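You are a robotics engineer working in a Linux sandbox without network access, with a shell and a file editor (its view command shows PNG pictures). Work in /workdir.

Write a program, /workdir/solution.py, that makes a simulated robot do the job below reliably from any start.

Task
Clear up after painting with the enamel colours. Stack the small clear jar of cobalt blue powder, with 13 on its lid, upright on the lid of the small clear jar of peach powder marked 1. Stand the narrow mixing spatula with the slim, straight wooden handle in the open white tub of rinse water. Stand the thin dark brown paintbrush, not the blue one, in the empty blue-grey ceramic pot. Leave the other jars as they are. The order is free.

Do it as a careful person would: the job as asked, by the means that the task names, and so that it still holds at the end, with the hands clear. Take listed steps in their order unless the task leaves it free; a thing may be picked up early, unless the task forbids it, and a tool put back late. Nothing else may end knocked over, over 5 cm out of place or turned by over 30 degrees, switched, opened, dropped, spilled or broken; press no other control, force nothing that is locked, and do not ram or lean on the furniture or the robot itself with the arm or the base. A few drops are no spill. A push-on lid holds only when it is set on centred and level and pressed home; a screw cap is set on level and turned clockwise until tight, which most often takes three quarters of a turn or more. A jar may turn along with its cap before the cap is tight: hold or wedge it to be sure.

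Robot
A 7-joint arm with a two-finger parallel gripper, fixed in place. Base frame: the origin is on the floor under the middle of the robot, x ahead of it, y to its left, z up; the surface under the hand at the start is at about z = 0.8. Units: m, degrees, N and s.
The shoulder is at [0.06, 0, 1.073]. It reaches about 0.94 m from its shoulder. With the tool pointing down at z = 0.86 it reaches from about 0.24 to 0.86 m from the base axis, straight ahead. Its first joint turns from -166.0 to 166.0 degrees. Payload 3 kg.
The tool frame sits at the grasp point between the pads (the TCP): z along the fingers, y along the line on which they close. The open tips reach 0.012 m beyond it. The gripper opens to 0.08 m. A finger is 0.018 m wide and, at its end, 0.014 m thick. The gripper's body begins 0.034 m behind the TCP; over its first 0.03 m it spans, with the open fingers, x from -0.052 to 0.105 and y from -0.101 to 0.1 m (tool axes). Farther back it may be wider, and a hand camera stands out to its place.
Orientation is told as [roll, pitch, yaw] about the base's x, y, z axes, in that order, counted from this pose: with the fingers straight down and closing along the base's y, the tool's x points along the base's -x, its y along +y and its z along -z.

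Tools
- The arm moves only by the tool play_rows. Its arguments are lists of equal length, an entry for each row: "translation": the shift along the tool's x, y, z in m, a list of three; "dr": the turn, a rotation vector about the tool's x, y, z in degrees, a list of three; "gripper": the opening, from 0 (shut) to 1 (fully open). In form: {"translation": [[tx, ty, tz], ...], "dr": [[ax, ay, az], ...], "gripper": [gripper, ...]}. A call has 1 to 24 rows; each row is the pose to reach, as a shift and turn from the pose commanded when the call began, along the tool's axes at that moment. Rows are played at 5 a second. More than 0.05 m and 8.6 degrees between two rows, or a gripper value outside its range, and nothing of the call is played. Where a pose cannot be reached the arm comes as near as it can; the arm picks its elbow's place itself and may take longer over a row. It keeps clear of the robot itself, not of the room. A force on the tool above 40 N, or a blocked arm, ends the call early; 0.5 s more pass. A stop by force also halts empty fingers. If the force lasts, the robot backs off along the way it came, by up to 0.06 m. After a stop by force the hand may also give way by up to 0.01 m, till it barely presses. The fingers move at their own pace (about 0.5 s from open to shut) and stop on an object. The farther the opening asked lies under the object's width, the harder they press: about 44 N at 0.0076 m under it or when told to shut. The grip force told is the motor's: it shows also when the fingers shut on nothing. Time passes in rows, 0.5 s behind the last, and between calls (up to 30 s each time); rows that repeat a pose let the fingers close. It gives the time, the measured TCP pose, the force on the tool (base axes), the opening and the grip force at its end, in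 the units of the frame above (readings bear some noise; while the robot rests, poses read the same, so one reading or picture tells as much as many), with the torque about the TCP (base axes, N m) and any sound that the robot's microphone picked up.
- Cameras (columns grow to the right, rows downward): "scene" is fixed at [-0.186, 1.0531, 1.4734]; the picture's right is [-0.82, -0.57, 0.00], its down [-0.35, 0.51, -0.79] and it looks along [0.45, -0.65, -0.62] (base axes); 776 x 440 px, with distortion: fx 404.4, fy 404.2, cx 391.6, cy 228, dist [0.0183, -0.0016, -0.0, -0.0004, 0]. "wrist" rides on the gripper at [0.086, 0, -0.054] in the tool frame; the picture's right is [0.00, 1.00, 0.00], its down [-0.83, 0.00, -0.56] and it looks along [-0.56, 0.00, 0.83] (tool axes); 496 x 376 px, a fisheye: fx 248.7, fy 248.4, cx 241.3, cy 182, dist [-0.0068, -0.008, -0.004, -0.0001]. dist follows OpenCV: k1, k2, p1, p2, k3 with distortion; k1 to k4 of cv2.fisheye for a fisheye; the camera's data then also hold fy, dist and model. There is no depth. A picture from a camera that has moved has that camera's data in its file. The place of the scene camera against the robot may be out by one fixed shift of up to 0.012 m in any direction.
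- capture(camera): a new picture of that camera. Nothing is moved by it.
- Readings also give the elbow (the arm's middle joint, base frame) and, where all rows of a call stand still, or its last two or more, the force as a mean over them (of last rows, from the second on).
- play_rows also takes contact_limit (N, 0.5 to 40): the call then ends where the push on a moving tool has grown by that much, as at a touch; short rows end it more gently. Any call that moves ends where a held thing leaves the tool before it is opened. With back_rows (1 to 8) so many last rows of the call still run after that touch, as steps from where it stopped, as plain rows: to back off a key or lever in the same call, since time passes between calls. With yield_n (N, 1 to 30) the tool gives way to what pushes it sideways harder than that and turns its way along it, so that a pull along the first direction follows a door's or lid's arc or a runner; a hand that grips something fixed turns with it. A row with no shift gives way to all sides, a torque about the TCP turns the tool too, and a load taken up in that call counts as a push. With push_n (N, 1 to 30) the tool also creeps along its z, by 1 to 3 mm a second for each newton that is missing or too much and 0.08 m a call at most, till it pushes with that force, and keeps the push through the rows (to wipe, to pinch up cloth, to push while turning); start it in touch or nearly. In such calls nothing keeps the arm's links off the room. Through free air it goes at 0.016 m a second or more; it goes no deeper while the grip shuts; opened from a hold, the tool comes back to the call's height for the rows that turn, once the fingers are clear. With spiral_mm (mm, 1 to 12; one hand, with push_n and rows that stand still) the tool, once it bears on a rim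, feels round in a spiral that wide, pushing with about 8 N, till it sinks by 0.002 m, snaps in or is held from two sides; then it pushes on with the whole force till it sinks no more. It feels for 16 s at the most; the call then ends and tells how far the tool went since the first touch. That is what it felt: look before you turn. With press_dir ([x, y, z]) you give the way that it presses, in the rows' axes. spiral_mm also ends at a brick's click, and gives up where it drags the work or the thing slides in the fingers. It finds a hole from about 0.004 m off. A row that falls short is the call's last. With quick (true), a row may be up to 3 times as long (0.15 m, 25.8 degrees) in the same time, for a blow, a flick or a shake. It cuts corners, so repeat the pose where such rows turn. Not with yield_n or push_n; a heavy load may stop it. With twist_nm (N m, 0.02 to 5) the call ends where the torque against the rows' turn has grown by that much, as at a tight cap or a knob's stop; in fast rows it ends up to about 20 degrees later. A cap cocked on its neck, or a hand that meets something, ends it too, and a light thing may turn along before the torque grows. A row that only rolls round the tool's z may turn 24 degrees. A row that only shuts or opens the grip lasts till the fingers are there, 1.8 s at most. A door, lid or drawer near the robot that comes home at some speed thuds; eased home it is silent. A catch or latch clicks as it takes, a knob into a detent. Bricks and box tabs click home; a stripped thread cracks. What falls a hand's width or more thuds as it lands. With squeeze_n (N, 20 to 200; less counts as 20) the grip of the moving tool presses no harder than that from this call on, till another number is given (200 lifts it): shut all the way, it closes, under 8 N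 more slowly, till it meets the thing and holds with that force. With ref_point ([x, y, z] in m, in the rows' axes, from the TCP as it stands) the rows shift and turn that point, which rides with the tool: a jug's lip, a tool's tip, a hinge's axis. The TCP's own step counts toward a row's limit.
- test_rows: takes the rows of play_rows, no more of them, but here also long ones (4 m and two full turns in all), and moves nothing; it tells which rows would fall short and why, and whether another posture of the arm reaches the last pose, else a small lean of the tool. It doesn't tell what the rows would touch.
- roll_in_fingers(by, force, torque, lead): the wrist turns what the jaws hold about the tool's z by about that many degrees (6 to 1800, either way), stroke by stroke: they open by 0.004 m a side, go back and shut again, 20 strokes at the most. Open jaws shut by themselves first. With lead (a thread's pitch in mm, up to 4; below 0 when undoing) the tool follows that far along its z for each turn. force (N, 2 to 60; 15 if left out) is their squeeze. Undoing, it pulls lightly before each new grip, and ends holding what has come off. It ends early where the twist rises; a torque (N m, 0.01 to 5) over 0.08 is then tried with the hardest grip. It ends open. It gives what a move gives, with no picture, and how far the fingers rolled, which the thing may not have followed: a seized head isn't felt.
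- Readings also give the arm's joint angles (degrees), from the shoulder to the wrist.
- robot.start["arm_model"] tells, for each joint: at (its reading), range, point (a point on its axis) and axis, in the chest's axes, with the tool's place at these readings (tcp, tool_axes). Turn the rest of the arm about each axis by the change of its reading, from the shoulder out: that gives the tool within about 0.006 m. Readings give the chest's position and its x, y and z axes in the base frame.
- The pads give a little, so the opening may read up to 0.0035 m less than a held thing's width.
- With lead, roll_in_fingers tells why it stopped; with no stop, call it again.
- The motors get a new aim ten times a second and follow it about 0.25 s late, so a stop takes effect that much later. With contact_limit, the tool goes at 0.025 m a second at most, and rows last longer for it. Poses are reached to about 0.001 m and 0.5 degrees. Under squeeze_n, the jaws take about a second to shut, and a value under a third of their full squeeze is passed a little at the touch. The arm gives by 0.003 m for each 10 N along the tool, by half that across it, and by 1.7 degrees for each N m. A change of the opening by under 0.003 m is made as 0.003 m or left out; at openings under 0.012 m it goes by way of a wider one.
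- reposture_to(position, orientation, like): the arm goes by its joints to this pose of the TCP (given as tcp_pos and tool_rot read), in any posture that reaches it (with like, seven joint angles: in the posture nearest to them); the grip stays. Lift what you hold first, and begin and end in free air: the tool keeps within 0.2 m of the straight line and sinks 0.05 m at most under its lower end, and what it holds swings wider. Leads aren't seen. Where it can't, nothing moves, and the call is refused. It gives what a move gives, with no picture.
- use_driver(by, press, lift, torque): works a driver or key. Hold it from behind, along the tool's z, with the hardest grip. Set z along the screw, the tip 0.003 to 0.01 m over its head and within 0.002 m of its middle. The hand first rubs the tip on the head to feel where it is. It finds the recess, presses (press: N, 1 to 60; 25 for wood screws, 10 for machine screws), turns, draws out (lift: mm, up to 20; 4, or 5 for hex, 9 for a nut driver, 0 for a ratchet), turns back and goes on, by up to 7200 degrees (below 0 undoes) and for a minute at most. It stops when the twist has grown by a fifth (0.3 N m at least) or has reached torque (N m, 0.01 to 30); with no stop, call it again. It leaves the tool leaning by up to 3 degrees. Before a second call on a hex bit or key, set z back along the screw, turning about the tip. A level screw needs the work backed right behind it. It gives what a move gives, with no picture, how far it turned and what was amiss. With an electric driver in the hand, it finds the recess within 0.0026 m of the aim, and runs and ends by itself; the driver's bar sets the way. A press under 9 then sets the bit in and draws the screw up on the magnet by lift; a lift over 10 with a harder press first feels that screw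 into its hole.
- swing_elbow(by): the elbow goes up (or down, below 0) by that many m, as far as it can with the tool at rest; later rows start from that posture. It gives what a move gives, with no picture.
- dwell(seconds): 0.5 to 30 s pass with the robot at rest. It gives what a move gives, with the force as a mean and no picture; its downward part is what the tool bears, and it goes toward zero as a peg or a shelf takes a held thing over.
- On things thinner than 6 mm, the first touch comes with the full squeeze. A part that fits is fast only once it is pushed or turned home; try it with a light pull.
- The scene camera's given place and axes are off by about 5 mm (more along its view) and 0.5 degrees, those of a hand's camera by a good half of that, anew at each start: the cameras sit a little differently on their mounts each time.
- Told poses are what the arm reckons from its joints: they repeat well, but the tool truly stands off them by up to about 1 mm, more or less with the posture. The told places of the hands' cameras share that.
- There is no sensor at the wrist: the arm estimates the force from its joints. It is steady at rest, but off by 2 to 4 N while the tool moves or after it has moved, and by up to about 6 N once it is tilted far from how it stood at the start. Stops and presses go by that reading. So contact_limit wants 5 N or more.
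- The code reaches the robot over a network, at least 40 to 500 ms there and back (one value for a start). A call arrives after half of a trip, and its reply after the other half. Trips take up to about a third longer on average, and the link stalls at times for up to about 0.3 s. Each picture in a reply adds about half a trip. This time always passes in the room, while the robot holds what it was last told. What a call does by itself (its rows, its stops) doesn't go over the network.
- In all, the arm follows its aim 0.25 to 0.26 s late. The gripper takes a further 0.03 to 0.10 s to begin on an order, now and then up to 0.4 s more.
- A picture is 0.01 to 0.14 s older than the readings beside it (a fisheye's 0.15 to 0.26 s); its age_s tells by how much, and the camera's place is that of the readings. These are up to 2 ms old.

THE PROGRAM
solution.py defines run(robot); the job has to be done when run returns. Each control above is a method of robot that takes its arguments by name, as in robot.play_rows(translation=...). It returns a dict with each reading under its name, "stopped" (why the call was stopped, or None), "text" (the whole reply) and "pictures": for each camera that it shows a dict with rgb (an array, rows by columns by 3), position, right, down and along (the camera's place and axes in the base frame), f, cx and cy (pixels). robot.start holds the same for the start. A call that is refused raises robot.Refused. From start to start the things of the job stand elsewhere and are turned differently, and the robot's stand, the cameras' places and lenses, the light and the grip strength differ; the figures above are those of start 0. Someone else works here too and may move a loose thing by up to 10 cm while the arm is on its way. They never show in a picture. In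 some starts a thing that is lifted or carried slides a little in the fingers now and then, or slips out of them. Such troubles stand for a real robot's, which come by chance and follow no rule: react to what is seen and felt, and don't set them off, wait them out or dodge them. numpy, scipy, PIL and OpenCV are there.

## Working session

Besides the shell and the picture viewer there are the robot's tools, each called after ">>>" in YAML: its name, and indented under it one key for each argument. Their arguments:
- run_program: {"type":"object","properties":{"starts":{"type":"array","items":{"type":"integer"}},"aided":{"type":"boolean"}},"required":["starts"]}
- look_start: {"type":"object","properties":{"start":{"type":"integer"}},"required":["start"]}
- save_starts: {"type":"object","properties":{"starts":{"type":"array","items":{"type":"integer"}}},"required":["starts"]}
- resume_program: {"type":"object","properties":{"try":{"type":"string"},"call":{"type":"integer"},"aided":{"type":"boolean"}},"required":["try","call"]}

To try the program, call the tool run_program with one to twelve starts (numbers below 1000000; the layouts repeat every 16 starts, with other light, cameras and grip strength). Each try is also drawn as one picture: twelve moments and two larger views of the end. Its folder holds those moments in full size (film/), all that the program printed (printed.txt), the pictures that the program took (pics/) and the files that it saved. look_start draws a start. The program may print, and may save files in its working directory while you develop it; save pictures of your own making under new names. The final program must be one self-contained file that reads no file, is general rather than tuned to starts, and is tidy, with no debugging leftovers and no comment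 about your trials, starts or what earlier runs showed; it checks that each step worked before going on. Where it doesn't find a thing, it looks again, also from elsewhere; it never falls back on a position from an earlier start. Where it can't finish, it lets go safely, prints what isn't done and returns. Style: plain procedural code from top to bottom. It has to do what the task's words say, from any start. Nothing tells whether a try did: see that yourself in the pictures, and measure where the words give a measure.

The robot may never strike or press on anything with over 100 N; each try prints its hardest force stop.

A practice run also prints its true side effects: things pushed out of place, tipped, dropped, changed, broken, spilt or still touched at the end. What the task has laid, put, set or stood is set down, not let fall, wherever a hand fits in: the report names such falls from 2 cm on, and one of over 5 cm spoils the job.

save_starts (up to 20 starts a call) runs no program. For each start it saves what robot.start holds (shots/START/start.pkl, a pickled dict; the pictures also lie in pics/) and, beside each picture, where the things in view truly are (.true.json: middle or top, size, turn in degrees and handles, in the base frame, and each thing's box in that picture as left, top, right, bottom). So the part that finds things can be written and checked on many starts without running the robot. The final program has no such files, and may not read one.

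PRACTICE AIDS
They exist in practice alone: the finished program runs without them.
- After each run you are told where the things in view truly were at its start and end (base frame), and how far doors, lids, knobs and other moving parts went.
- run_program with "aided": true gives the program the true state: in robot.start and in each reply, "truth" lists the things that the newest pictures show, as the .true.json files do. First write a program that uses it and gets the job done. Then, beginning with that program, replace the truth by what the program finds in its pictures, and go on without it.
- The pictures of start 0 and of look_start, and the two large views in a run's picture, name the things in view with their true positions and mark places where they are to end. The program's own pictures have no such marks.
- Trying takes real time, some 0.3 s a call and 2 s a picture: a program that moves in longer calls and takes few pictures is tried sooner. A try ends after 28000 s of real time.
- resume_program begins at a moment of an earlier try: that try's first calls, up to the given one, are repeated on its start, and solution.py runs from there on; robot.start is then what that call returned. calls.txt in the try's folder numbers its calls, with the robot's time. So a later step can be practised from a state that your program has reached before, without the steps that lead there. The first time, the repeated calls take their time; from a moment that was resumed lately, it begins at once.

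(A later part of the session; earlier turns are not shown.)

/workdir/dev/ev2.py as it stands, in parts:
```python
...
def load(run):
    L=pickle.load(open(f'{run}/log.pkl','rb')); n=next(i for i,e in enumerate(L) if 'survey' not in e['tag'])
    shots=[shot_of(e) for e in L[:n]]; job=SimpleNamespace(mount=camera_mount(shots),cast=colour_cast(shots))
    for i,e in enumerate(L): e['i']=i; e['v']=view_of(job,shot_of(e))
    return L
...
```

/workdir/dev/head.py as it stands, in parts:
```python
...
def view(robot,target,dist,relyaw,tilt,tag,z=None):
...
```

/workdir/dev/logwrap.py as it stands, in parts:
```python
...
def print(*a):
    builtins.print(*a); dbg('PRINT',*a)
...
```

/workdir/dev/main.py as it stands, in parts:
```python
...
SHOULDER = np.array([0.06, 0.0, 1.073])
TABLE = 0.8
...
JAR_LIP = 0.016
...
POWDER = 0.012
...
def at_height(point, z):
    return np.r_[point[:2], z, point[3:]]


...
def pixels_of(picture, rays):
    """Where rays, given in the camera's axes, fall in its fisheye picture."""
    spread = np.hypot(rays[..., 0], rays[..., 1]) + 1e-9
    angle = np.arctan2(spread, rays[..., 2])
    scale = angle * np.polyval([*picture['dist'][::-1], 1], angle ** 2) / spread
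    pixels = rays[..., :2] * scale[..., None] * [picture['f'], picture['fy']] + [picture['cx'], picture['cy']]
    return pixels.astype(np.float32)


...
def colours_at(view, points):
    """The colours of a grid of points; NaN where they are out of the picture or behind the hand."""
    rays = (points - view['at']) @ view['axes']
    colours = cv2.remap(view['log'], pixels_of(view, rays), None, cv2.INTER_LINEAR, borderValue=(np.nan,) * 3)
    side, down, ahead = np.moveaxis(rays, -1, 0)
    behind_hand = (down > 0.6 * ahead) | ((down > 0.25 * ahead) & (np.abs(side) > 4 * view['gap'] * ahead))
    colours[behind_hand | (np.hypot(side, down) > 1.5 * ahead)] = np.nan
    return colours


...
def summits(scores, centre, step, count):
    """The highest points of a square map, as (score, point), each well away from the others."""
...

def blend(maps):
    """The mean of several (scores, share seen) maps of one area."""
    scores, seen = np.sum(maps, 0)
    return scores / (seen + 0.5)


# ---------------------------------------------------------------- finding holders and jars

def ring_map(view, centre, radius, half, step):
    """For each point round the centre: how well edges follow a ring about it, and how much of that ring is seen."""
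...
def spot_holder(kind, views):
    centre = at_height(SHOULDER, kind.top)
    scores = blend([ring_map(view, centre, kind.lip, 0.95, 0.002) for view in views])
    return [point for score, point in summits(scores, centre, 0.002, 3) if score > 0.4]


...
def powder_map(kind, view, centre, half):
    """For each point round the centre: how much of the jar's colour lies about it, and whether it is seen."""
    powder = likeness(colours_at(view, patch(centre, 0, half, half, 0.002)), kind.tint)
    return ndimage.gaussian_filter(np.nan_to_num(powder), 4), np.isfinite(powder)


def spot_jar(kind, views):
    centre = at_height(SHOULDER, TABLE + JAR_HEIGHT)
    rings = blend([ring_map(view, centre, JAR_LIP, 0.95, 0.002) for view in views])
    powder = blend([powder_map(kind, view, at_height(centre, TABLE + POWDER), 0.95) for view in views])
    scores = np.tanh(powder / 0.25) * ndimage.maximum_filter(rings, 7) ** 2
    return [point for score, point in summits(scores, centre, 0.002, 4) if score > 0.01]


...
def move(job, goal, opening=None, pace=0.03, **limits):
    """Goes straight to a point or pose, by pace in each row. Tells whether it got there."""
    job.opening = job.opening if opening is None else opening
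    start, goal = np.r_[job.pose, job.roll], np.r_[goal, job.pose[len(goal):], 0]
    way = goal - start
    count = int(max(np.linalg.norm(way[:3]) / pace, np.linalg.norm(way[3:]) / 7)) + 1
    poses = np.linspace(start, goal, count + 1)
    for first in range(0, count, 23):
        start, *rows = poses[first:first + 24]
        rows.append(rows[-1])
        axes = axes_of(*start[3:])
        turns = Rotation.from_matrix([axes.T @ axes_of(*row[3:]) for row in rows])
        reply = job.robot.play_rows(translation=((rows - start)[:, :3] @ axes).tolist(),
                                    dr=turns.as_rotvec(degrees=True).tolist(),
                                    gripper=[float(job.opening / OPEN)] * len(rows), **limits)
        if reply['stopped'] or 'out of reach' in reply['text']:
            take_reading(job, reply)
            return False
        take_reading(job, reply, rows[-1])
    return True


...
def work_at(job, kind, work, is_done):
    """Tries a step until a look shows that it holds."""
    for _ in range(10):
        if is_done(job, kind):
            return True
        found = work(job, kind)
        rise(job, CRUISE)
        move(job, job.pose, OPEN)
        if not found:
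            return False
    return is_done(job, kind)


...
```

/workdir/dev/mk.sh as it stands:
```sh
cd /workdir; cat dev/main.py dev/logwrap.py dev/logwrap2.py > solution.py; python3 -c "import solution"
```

```bash
cd /workdir; ls -la runs/029_start168 runs/029_start168/pics | head -40; echo ---; cat runs/029_start168/printed.txt; echo ---; tail -15 runs/029_start168/calls.txt | cut -c1-250; echo; sed -n 30,48p runs/029_start160/calls.txt | cut -c1-160; free -m
```

```text
runs/029_start168:
total 1232
drwxr-xr-x   4 agent agent    4096 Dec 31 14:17 .
drwxr-xr-x 149 agent agent    4096 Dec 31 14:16 ..
-rw-r--r--   1 agent agent     775 Jan  1  1970 calls.txt
drwxr-xr-x   2 agent agent    4096 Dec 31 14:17 film
-rw-r--r--   1 agent agent 1183874 Jan  1  1970 film.png
drwxr-xr-x   2 agent agent    4096 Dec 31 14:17 pics
-rw-r--r--   1 agent agent       0 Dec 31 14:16 printed.txt
-rw-r--r--   1 agent agent   49874 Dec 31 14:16 solution.py

runs/029_start168/pics:
total 4088
drwxr-xr-x 2 agent agent   4096 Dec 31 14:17 .
drwxr-xr-x 4 agent agent   4096 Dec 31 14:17 ..
-rw-r--r-- 1 agent agent    275 Jan  1  1970 000_scene.json
-rw-r--r-- 1 agent agent 562171 Jan  1  1970 000_scene.png
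-rw-r--r-- 1 agent agent    268 Jan  1  1970 000_wrist.json
-rw-r--r-- 1 agent agent 258906 Jan  1  1970 000_wrist.png
-rw-r--r-- 1 agent agent    274 Jan  1  1970 003_wrist.json
-rw-r--r-- 1 agent agent 242015 Jan  1  1970 003_wrist.png
-rw-r--r-- 1 agent agent    276 Jan  1  1970 007_wrist.json
-rw-r--r-- 1 agent agent 246635 Jan  1  1970 007_wrist.png
-rw-r--r-- 1 agent agent    275 Jan  1  1970 010_wrist.json
-rw-r--r-- 1 agent agent 250084 Jan  1  1970 010_wrist.png
-rw-r--r-- 1 agent agent    276 Jan  1  1970 014_wrist.json
-rw-r--r-- 1 agent agent 253729 Jan  1  1970 014_wrist.png
-rw-r--r-- 1 agent agent    275 Jan  1  1970 017_wrist.json
-rw-r--r-- 1 agent agent 252462 Jan  1  1970 017_wrist.png
-rw-r--r-- 1 agent agent    275 Jan  1  1970 021_wrist.json
-rw-r--r-- 1 agent agent 247639 Jan  1  1970 021_wrist.png
-rw-r--r-- 1 agent agent    275 Jan  1  1970 024_wrist.json
-rw-r--r-- 1 agent agent 254107 Jan  1  1970 024_wrist.png
-rw-r--r-- 1 agent agent    275 Jan  1  1970 028_wrist.json
-rw-r--r-- 1 agent agent 251317 Jan  1  1970 028_wrist.png
-rw-r--r-- 1 agent agent    273 Jan  1  1970 031_wrist.json
-rw-r--r-- 1 agent agent 257388 Jan  1  1970 031_wrist.png
-rw-r--r-- 1 agent agent    275 Jan  1  1970 035_wrist.json
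-rw-r--r-- 1 agent agent 252477 Jan  1  1970 035_wrist.png
-rw-r--r-- 1 agent agent    276 Jan  1  1970 038_wrist.json
---
---
25 24.6 s reposture_to
26 26.3 s play_rows
27 26.3 s capture
28 27.8 s reposture_to
29 28.8 s play_rows
30 28.8 s capture
31 30.9 s reposture_to
32 32.6 s play_rows
33 32.6 s capture
34 34.1 s reposture_to
35 35.1 s play_rows
36 35.1 s capture
37 36.6 s reposture_to
38 37.6 s play_rows
39 37.6 s capture

30 33.3 s capture
31 34.8 s reposture_to
32 35.9 s play_rows
33 36.1 s capture
34 37.7 s reposture_to
35 38.8 s play_rows
36 38.9 s capture
37 40.5 s reposture_to
38 41.6 s play_rows
39 41.8 s capture
40 47.9 s reposture_to
41 49.2 s play_rows
42 49.4 s capture
43 52.2 s play_rows
44 52.4 s capture
45 56.9 s play_rows
46 59.0 s reposture_to
47 60.3 s play_rows
48 60.5 s capture
               total        used        free      shared  buff/cache   available
Mem:            3984         386        3458          13         375        3598
Swap:              0           0           0
```

View /workdir/runs/029_start168/film.png

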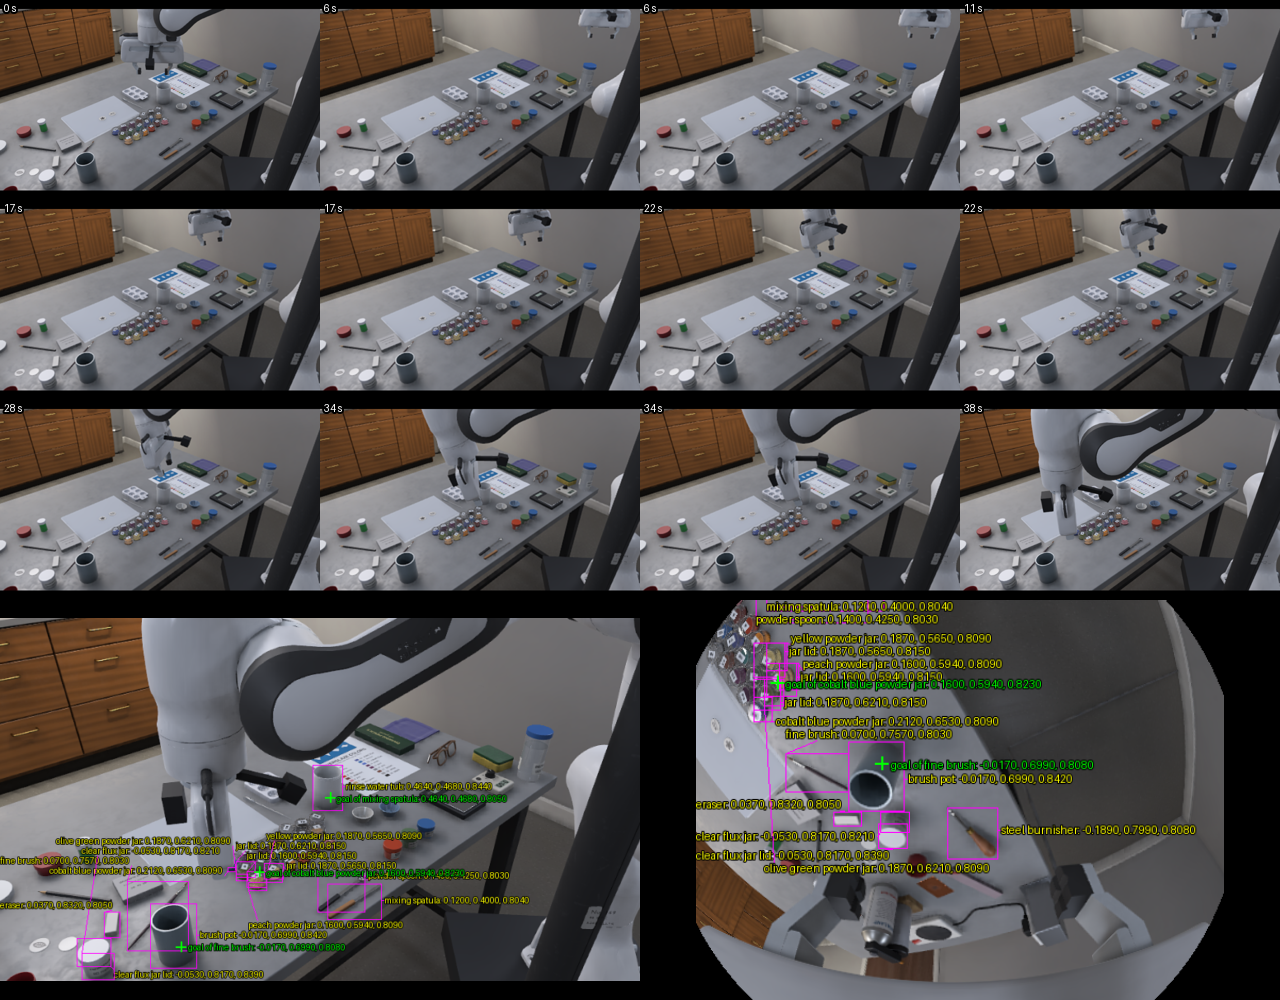

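```bash
cd /workdir; python3 - <<'EOF'
s=open('dev/main.py').read()
def rep(a,b):
    global s
    assert s.count(a)==1,(a,s.count(a)); s=s.replace(a,b)
old=s[s.index("def blend(maps):"):s.index("# ---------------------------------------------------------------- finding holders")]
rep(old,'''def table_map(mapper, views, z):
    """The mean over the views of a (scores, share seen) map of all that is within reach, made tile by tile."""
    def tile(x, y):
        scores, seen = sum(np.array(mapper(view, at_height(SHOULDER + [x, y, 0], z), 0.316)) for view in views)
        return scores / (seen + 0.5)

    middles = (-0.634, 0, 0.634)
    return np.block([[tile(x, y) for x in middles] for y in middles])


''')
rep('''    centre = at_height(SHOULDER, kind.top)
    scores = blend([ring_map(view, centre, kind.lip, 0.95, 0.002) for view in views])
    return [point for score, point in summits(scores, centre, 0.002, 3) if score > 0.4]
''','''    scores = table_map(lambda view, centre, half: ring_map(view, centre, kind.lip, half, 0.002), views, kind.top)
    return [point for score, point in summits(scores, at_height(SHOULDER, kind.top), 0.002, 3) if score > 0.4]
''')
open('dev/main_try.py','w').write(s)
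s=open('dev/main.py').read()
rep("    scores, seen = np.sum(maps, 0)\n","    scores, seen = sum(np.array(pair, np.float32) for pair in maps)\n")
rep("blend([ring_map(view, centre, kind.lip, 0.95, 0.002) for view in views])","blend(ring_map(view, centre, kind.lip, 0.95, 0.002) for view in views)")
rep("blend([ring_map(view, centre, JAR_LIP, 0.95, 0.002) for view in views])","blend(ring_map(view, centre, JAR_LIP, 0.95, 0.002) for view in views)")
rep("blend([powder_map(kind, view, at_height(centre, TABLE + POWDER), 0.95) for view in views])","blend(powder_map(kind, view, at_height(centre, TABLE + POWDER), 0.95) for view in views)")
open('dev/main_gen.py','w').write(s)
EOF
sed -i 's/for k in (POT,TUB,COBALT,PEACH,SPATULA,BRUSH)/for k in (POT,TUB,COBALT,PEACH)/' dev/t23.py; python3 dev/t23.py main_gen runs/029_start168
```

```text
import                 peak MB 115 now 115 cpu 0.9
mount                  peak MB 182 now 130 cpu 1.7
views                  peak MB 182 now 160 cpu 1.7
brush pot              peak MB 320 now 186 cpu 5.2
    [[-0.018, 0.698], [0.462, 0.464]]
rinse water tub        peak MB 321 now 186 cpu 8.5
    [[0.462, 0.468]]
cobalt blue powder jar peak MB 321 now 218 cpu 13.4
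    [[0.212, 0.646], [0.428, 0.318], [0.302, 0.506]]
peach powder jar       peak MB 321 now 219 cpu 18.5
    [[0.156, 0.586], [0.212, 0.524], [0.324, 0.48]]
```

```bash
cd /workdir; python3 - <<'EOF'
s=open('dev/main_gen.py').read()
def rep(a,b):
    global s
    assert s.count(a)==1,(a,s.count(a)); s=s.replace(a,b)
rep("    rays = (points - view['at']) @ view['axes']\n","    rays = np.float32(points - view['at']) @ np.float32(view['axes'])\n")
rep("    scale = angle * np.polyval([*picture['dist'][::-1], 1], angle ** 2) / spread\n    pixels = rays[..., :2] * scale[..., None] * [picture['f'], picture['fy']] + [picture['cx'], picture['cy']]\n    return pixels.astype(np.float32)\n",
    "    scale = angle * np.polyval(np.float32([*picture['dist'][::-1], 1]), angle ** 2) / spread\n    focal, middle = np.float32([[picture['f'], picture['fy']], [picture['cx'], picture['cy']]])\n    return np.float32(rays[..., :2] * scale[..., None] * focal + middle)\n")
open('dev/main_f32.py','w').write(s)
EOF
python3 dev/t23.py main_f32 runs/029_start168; sed -n '/^def pixels_of/,/^def camera_mount/p' dev/main_f32.py; grep -c . runs/029_start169/calls.txt; awk '{t=$2; if (NR>1 && t-p>9) print NR, p, t, $4; p=t}' runs/029_start169/calls.txt
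```

```text
import                 peak MB 115 now 115 cpu 0.9
mount                  peak MB 181 now 130 cpu 1.6
views                  peak MB 181 now 159 cpu 1.7
brush pot              peak MB 319 now 181 cpu 4.7
    [[-0.018, 0.698], [0.462, 0.464]]
rinse water tub        peak MB 323 now 207 cpu 7.7
    [[0.462, 0.468]]
cobalt blue powder jar peak MB 323 now 192 cpu 12.0
    [[0.212, 0.646], [0.428, 0.318], [0.302, 0.506]]
peach powder jar       peak MB 323 now 192 cpu 16.2
    [[0.156, 0.586], [0.212, 0.524], [0.324, 0.48]]
def pixels_of(picture, rays):
    """Where rays, given in the camera's axes, fall in its fisheye picture."""
    spread = np.hypot(rays[..., 0], rays[..., 1]) + 1e-9
    angle = np.arctan2(spread, rays[..., 2])
    scale = angle * np.polyval(np.float32([*picture['dist'][::-1], 1]), angle ** 2) / spread
    focal, middle = np.float32([[picture['f'], picture['fy']], [picture['cx'], picture['cy']]])
    return np.float32(rays[..., :2] * scale[..., None] * focal + middle)


def camera_mount(shots):
236
51 81.7 107.7 play_rows
116 243.0 253.0 reposture_to
164 356.6 381.1 play_rows
```

```bash
cd /workdir; python3 - <<'EOF'
s=open('dev/main_gen.py').read()
def rep(a,b):
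    global s
    assert s.count(a)==1,(a,s.count(a)); s=s.replace(a,b)
rep('''        if reply['stopped'] or 'out of reach' in reply['text']:
''','''        if 'left the tool' in (reply['stopped'] or ''):
            print('What was held has slipped out of the fingers.')
        if reply['stopped'] or 'out of reach' in reply['text']:
''')
rep('''    for _ in range(10):
        if is_done(job, kind):
            return True
''','''    for attempt in range(10):
        if is_done(job, kind):
            return True
        if attempt:
            print(f'Trying again with the {kind.name}.')
''')
open('dev/main.py','w').write(s)
EOF
awk 'length>120' dev/main.py; python3 - <<'EOF'
import pickle,glob
L=pickle.load(open('/workdir/runs/028_start134/log.pkl','rb')); print({type(e['state'].get('stopped')) for e in L})
EOF
grep -h "!! " runs/028_start*/log.txt | cut -c1-70 | sed 's/row [0-9]*/row N/' | sort | uniq -c; sed -n '/^def mind_holders/,/^def sight_holder/p;/^def lay_back/,/^def stick_stands/p;/^def stack_jar/,$p' dev/main.py
```

```text
{<class 'NoneType'>}
     35    !! stopped in row N: the force on the tool changed by as much as w
      1    !! stopped in row N: the force on the tool changed by as much as wa
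      1    !! stopped in row N: the held thing left the tool; the commanded p
      3    !! stopped in row N: the held thing left the tool; the commanded po
def mind_holders(job, place):
    """Makes sure of where the holders stand now that might be in the hand's way at this place."""
    for holder in (POT, TUB):
        if holder.name in job.places and apart(job.places[holder.name], place) < 0.3:
            top = close_in(job, holder, job.places[holder.name])
            if top is not None:
                note(job, holder, top)


def look_again(job, kind):
    """Looks for a thing from where the hand is. Tells whether it is still where it was.

    A thing that is located anew time after time, yet never shows from here, is in the end taken to be there.
    """
    before = job.places[kind.name]
    place = FIND[kind.sort](kind, look(job), before)
    if place is None:
        job.unseen[kind.name] += 1
        return job.unseen[kind.name] > 4
    still = np.linalg.norm(place - before) < 1.5 * AGREEMENT[kind.sort]
    if kind.sort == 'stick' or not still:
        note(job, kind, place)
    return still


# ---------------------------------------------------------------- standing a stick in its holder

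def plan_stick_grip(job, kind, view):
    """Chooses a grip with room for the hand, the fingers and the swing of the stick as a skew grip shuts on it.

    Gives its pose and the opening to go down with. Where the upper end is hemmed in, the grip is a makeshift one.
    """
    middle, tip = job.places[kind.name].reshape(2, 3)
    yaw = bearing(tip - middle)
    grips = [*itertools.product(np.roll(kind.grips, -job.blocked[kind.name]), (15, 25)),
             *itertools.product(MAKESHIFT_GRIPS, (15, 0, -12))]
    swings = np.degrees(np.min([free_widths(view, tip - back * heading(yaw), yaw, kind.width / 2)
                                / (max(kind.grips) - back) for back in (0.01, 0.035, 0.06)], 0))
    plans = []
    for (rank, (grip, tilt)), skew in itertools.product(enumerate(grips), range(-40, 41, 8)):
        point = tip - grip * heading(yaw)
        hand_yaw = yaw + 180 + skew
        half = kind.width / 2 + 0.011 * np.tan(np.radians(abs(skew)))
        free = free_widths(view, point, hand_yaw, half)
        right, left = np.where(free < FINGER - 0.002, 0.003, np.clip((free - FINGER - 0.001) / 2.5, 0.0012, 0.005))
        point += (left - right) / 2 * heading(hand_yaw + 90) + (0.015 - kind.height) * UP
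        pose = make_pose(point, hand_yaw, tilt)
        room = clearance(job, pose)
        cost = (0.1 * rank + 9 * (grip < SHORTEST_HOLD) + abs(skew) / 8 + 1.4 * (tilt != 15)
                + 200 * np.maximum(FINGER + 0.007 - free, 0).sum() + 0.4 * max(abs(skew) - swings[int(skew > 0)], 0)
                + 1000 * max(0.010 - room, 0) + 100 * (room < 0.004 or not reachable(at_height(pose, pose[2] + 0.05))))
        plans.append((cost, pose, 2 * half + left + right))
    return min(plans, key=lambda plan: plan[0])[1:]


def holds_stick(job, kind):
    return 0.002 < job.gap < kind.width + 0.003


def take_stick(job, kind):
    """Takes the stick, if possible near its upper end. Gives how it is held, or None if it is not."""
    pose, _ = plan_stick_grip(job, kind, job.close_views[kind.name][-1])
    if not (travel(job, within_reach(at_height(pose, CRUISE))) and look_again(job, kind)):
        return None
    above = look(job)
    pose, _ = plan_stick_grip(job, kind, above)
    move(job, within_reach(at_height(pose, CRUISE)), 0.05)
    if clearance(job, pose) < 0.003 or not move(job, pose[:3] + 0.04 * UP, pace=0.005, contact_limit=10):
        return None
    if apart(pose, job.places[kind.name][3:]) > SHORTEST_HOLD and not look_again(job, kind):
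        return None
    pose, opening = plan_stick_grip(job, kind, above)
    if clearance_on_way(job, at_height(pose, job.pose[2])) < 0.003:
        return None
    move(job, at_height(pose, job.pose[2]), opening, pace=0.01)
    if move(job, pose[:3] + 0.004 * UP, pace=0.002, contact_limit=8):
        move(job, pose[:3] - 0.003 * UP, pace=0.0007, contact_limit=6)
    if job.pose[2] > pose[2] + 0.0025:
        job.blocked[kind.name] += 1
        if job.blocked[kind.name] < 4 or job.pose[2] > pose[2] + 0.03:
            return None
    move(job, job.pose[:3] + 0.0005 * UP)

    # The jaws first shut slowly, to swing the stick into line without flicking it, and then take a firm grip.
    shut(job, 20)
    move(job, job.pose, kind.width + 0.006)
    shut(job, 200)
    if not holds_stick(job, kind):
        move(job, job.pose, opening)
        return None
    job.origin = job.pose
    hold = np.array([job.pose[4], apart(job.places[kind.name][3:], job.pose[:3] + job.axes @ PINCH)])
    move(job, job.pose[:3] + 0.025 * UP, pace=0.008)
    move(job, within_reach(at_height(job.pose, CRUISE + 0.04)), pace=0.02)
    return hold if holds_stick(job, kind) else None


def sight_holder(job, kind, yaw):
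def lay_back(job, opening):
    """Sets what is held down in the pose job.origin, which is at first the one that it was taken in."""
    if job.pose[2] > CRUISE:
        move(job, within_reach(at_height(job.origin, CRUISE + 0.03)), pace=0.02)
    else:
        move(job, at_height(job.origin, job.pose[2]), pace=0.01, contact_limit=8)
    if job.gap > 0.002:
        move(job, job.origin[:3] + 0.006 * UP, pace=0.004, contact_limit=8)
        move(job, job.origin[:3] - 0.002 * UP, pace=0.0007, contact_limit=6)
    move(job, job.pose, opening)


def roomy_pose(job, kind, reach):
    """A pose near by in which to lay the held stick on bare table, with room to take it by its upper end."""
    view = job.close_views[kind.name][-1]
    table = np.nanmedian(colours_at(view, patch(at_height(job.origin, TABLE), 0, 0.12, 0.12, 0.004)), (0, 1))
    plans = []
    for x, y, turn in itertools.product(*[np.linspace(-0.14, 0.14, 15)] * 2, range(-90, 91, 30)):
        pose = make_pose(at_height(job.origin[:3] + [x, y, 0], TABLE + 0.0145), job.origin[3] + turn, job.origin[4])
        back = heading(pose[3])
        regrip = np.r_[pose[:3] + (kind.grips[0] - reach) * back, pose[3], 15]
        middle = at_height(pose[:3] + (kind.length / 2 - reach) * back, TABLE)
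        ground = colours_at(view, patch(middle, pose[3], kind.length / 2 + 0.015, 0.03, 0.003))
        litter = np.fmin(np.abs(ground - table).max(-1), 0.3).mean()
        room = min(clearance(job, pose), clearance(job, regrip))
        cost = (100 * litter + 10 * np.hypot(x, y) + 1000 * max(0.02 - room, 0)
                + 100 * (not (reachable(at_height(pose, CRUISE)) and reachable(at_height(regrip, CRUISE)))))
        plans.append((cost, pose))
    return min(plans, key=lambda plan: plan[0])[1]


def stand_stick(job, kind):
    """One try at standing a stick in its holder. Tells whether its things were found."""
    if locate(job, kind.holder) is None or locate(job, kind) is None:
        return False
    mind_holders(job, job.places[kind.name])
    hold = take_stick(job, kind)
    if hold is None:
        return True
    if hold[1] < SHORTEST_HOLD:
        job.origin = roomy_pose(job, kind, hold[1])
        job.places[kind.name] = np.tile(at_height(job.origin[:3], TABLE + kind.height), 2)
        lay_back(job, kind.width + 0.012)
        return True
    for turn in (60, 80, 45):
        inserted = insert_stick(job, kind, hold, turn)
        if inserted:
            move(job, at_height(job.pose, max(job.pose[2] + 0.001, kind.holder.top + 0.017)), pace=0.005)
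            move(job, job.pose, kind.width + 0.016)
            move(job, job.pose[:3] - 0.05 * job.axes[:, 2] + 0.02 * UP, pace=0.02)
        if inserted or not holds_stick(job, kind):
            # Until a look tells, the stick may stand in the holder or have slipped out near here.
            top = job.places[kind.holder.name]
            job.tall[kind.name] = (at_height(top, kind.holder.floor + 0.95 * kind.length), 0.45 * kind.length)
            job.places[kind.name] = np.tile(at_height(job.point, TABLE + kind.height), 2)
            move(job, within_reach(np.r_[at_height(job.pose[:3], HIGH), job.pose[3], -20]))
            return True
    lay_back(job, kind.width + 0.005)
    return True


def stick_stands(job, kind):
def stack_jar(job, kind):
    """One try at stacking jar 13 on jar 1. Tells whether both were found."""
    job.tall.pop(kind.name, None)
    lid = locate(job, kind)
    if lid is None:
        return False
    covers_base = PEACH.name in job.places and apart(lid, job.places[PEACH.name]) < 1.7 * JAR_RADIUS
    if not covers_base and locate(job, PEACH) is None:
        return False
    mind_holders(job, (lid + job.places[PEACH.name]) / 2)
    held = take_jar(job, lid)
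    if held is None:
        return True
    if sight_base(job) and set_jar_down(job, held):
        move(job, job.pose, 0.044)
        move(job, job.pose[:3] - 0.002 * UP, pace=0.001, contact_limit=6)
        move(job, job.pose, 0.054)
        move(job, job.pose[:3] + 0.03 * UP, pace=0.006)
        job.places[kind.name] = job.places[PEACH.name] + JAR_HEIGHT * UP
        job.tall[kind.name] = (job.places[kind.name], JAR_RADIUS)
    elif holds_jar(job):
        lay_back(job, 0.048)
    return True


def jar_is_stacked(job, kind):
    """Tells whether lid 13 is seen one jar above the place of lid 1."""
    if kind.name not in job.tall:
        return False
    lid = locate(job, kind)
    return lid is not None and np.linalg.norm(lid - JAR_HEIGHT * UP - job.places[PEACH.name]) < 0.005


# ---------------------------------------------------------------- the job

def work_at(job, kind, work, is_done):
    """Tries a step until a look shows that it holds."""
    for attempt in range(10):
        if is_done(job, kind):
            return True
        if attempt:
            print(f'Trying again with the {kind.name}.')
        found = work(job, kind)
        rise(job, CRUISE)
        move(job, job.pose, OPEN)
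        if not found:
            return False
    return is_done(job, kind)


def run(robot):
    job = SimpleNamespace(robot=robot, pose=np.zeros(5), opening=OPEN, places={}, close_views={}, tall={},
                          blocked=Counter(), unseen=Counter())
    take_reading(job, robot.start)

    # The fixed camera is aimed at the work, which tells where to begin the search.
    scene = robot.start['pictures']['scene']
    watched = scene['position'] + scene['along'] * (TABLE - scene['position'][2]) / scene['along'][2]
    job.aim = np.clip(azimuth(watched), -45, 45)
    shots = survey(job, *FIRST_SURVEY)
    job.mount, job.cast = camera_mount(shots), colour_cast(shots)
    job.views = [view_of(job, shot) for shot in shots]
    locate(job, POT)

    # The brush comes last, as it stands tallest. The second round checks that each step still holds.
    steps = [('stand the spatula in the tub of rinse water', SPATULA, stand_stick, stick_stands),
             ('stack jar 13 on jar 1', COBALT, stack_jar, jar_is_stacked),
             ('stand the brush in the pot', BRUSH, stand_stick, stick_stands)]
    for _ in range(2):
        left = [words for words, *step in steps if not work_at(job, *step)]
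    rise(job, HIGH + 0.05)
    print('Not done: ' + '; '.join(left) + '.' if left else 'All three steps are done and checked.')
```

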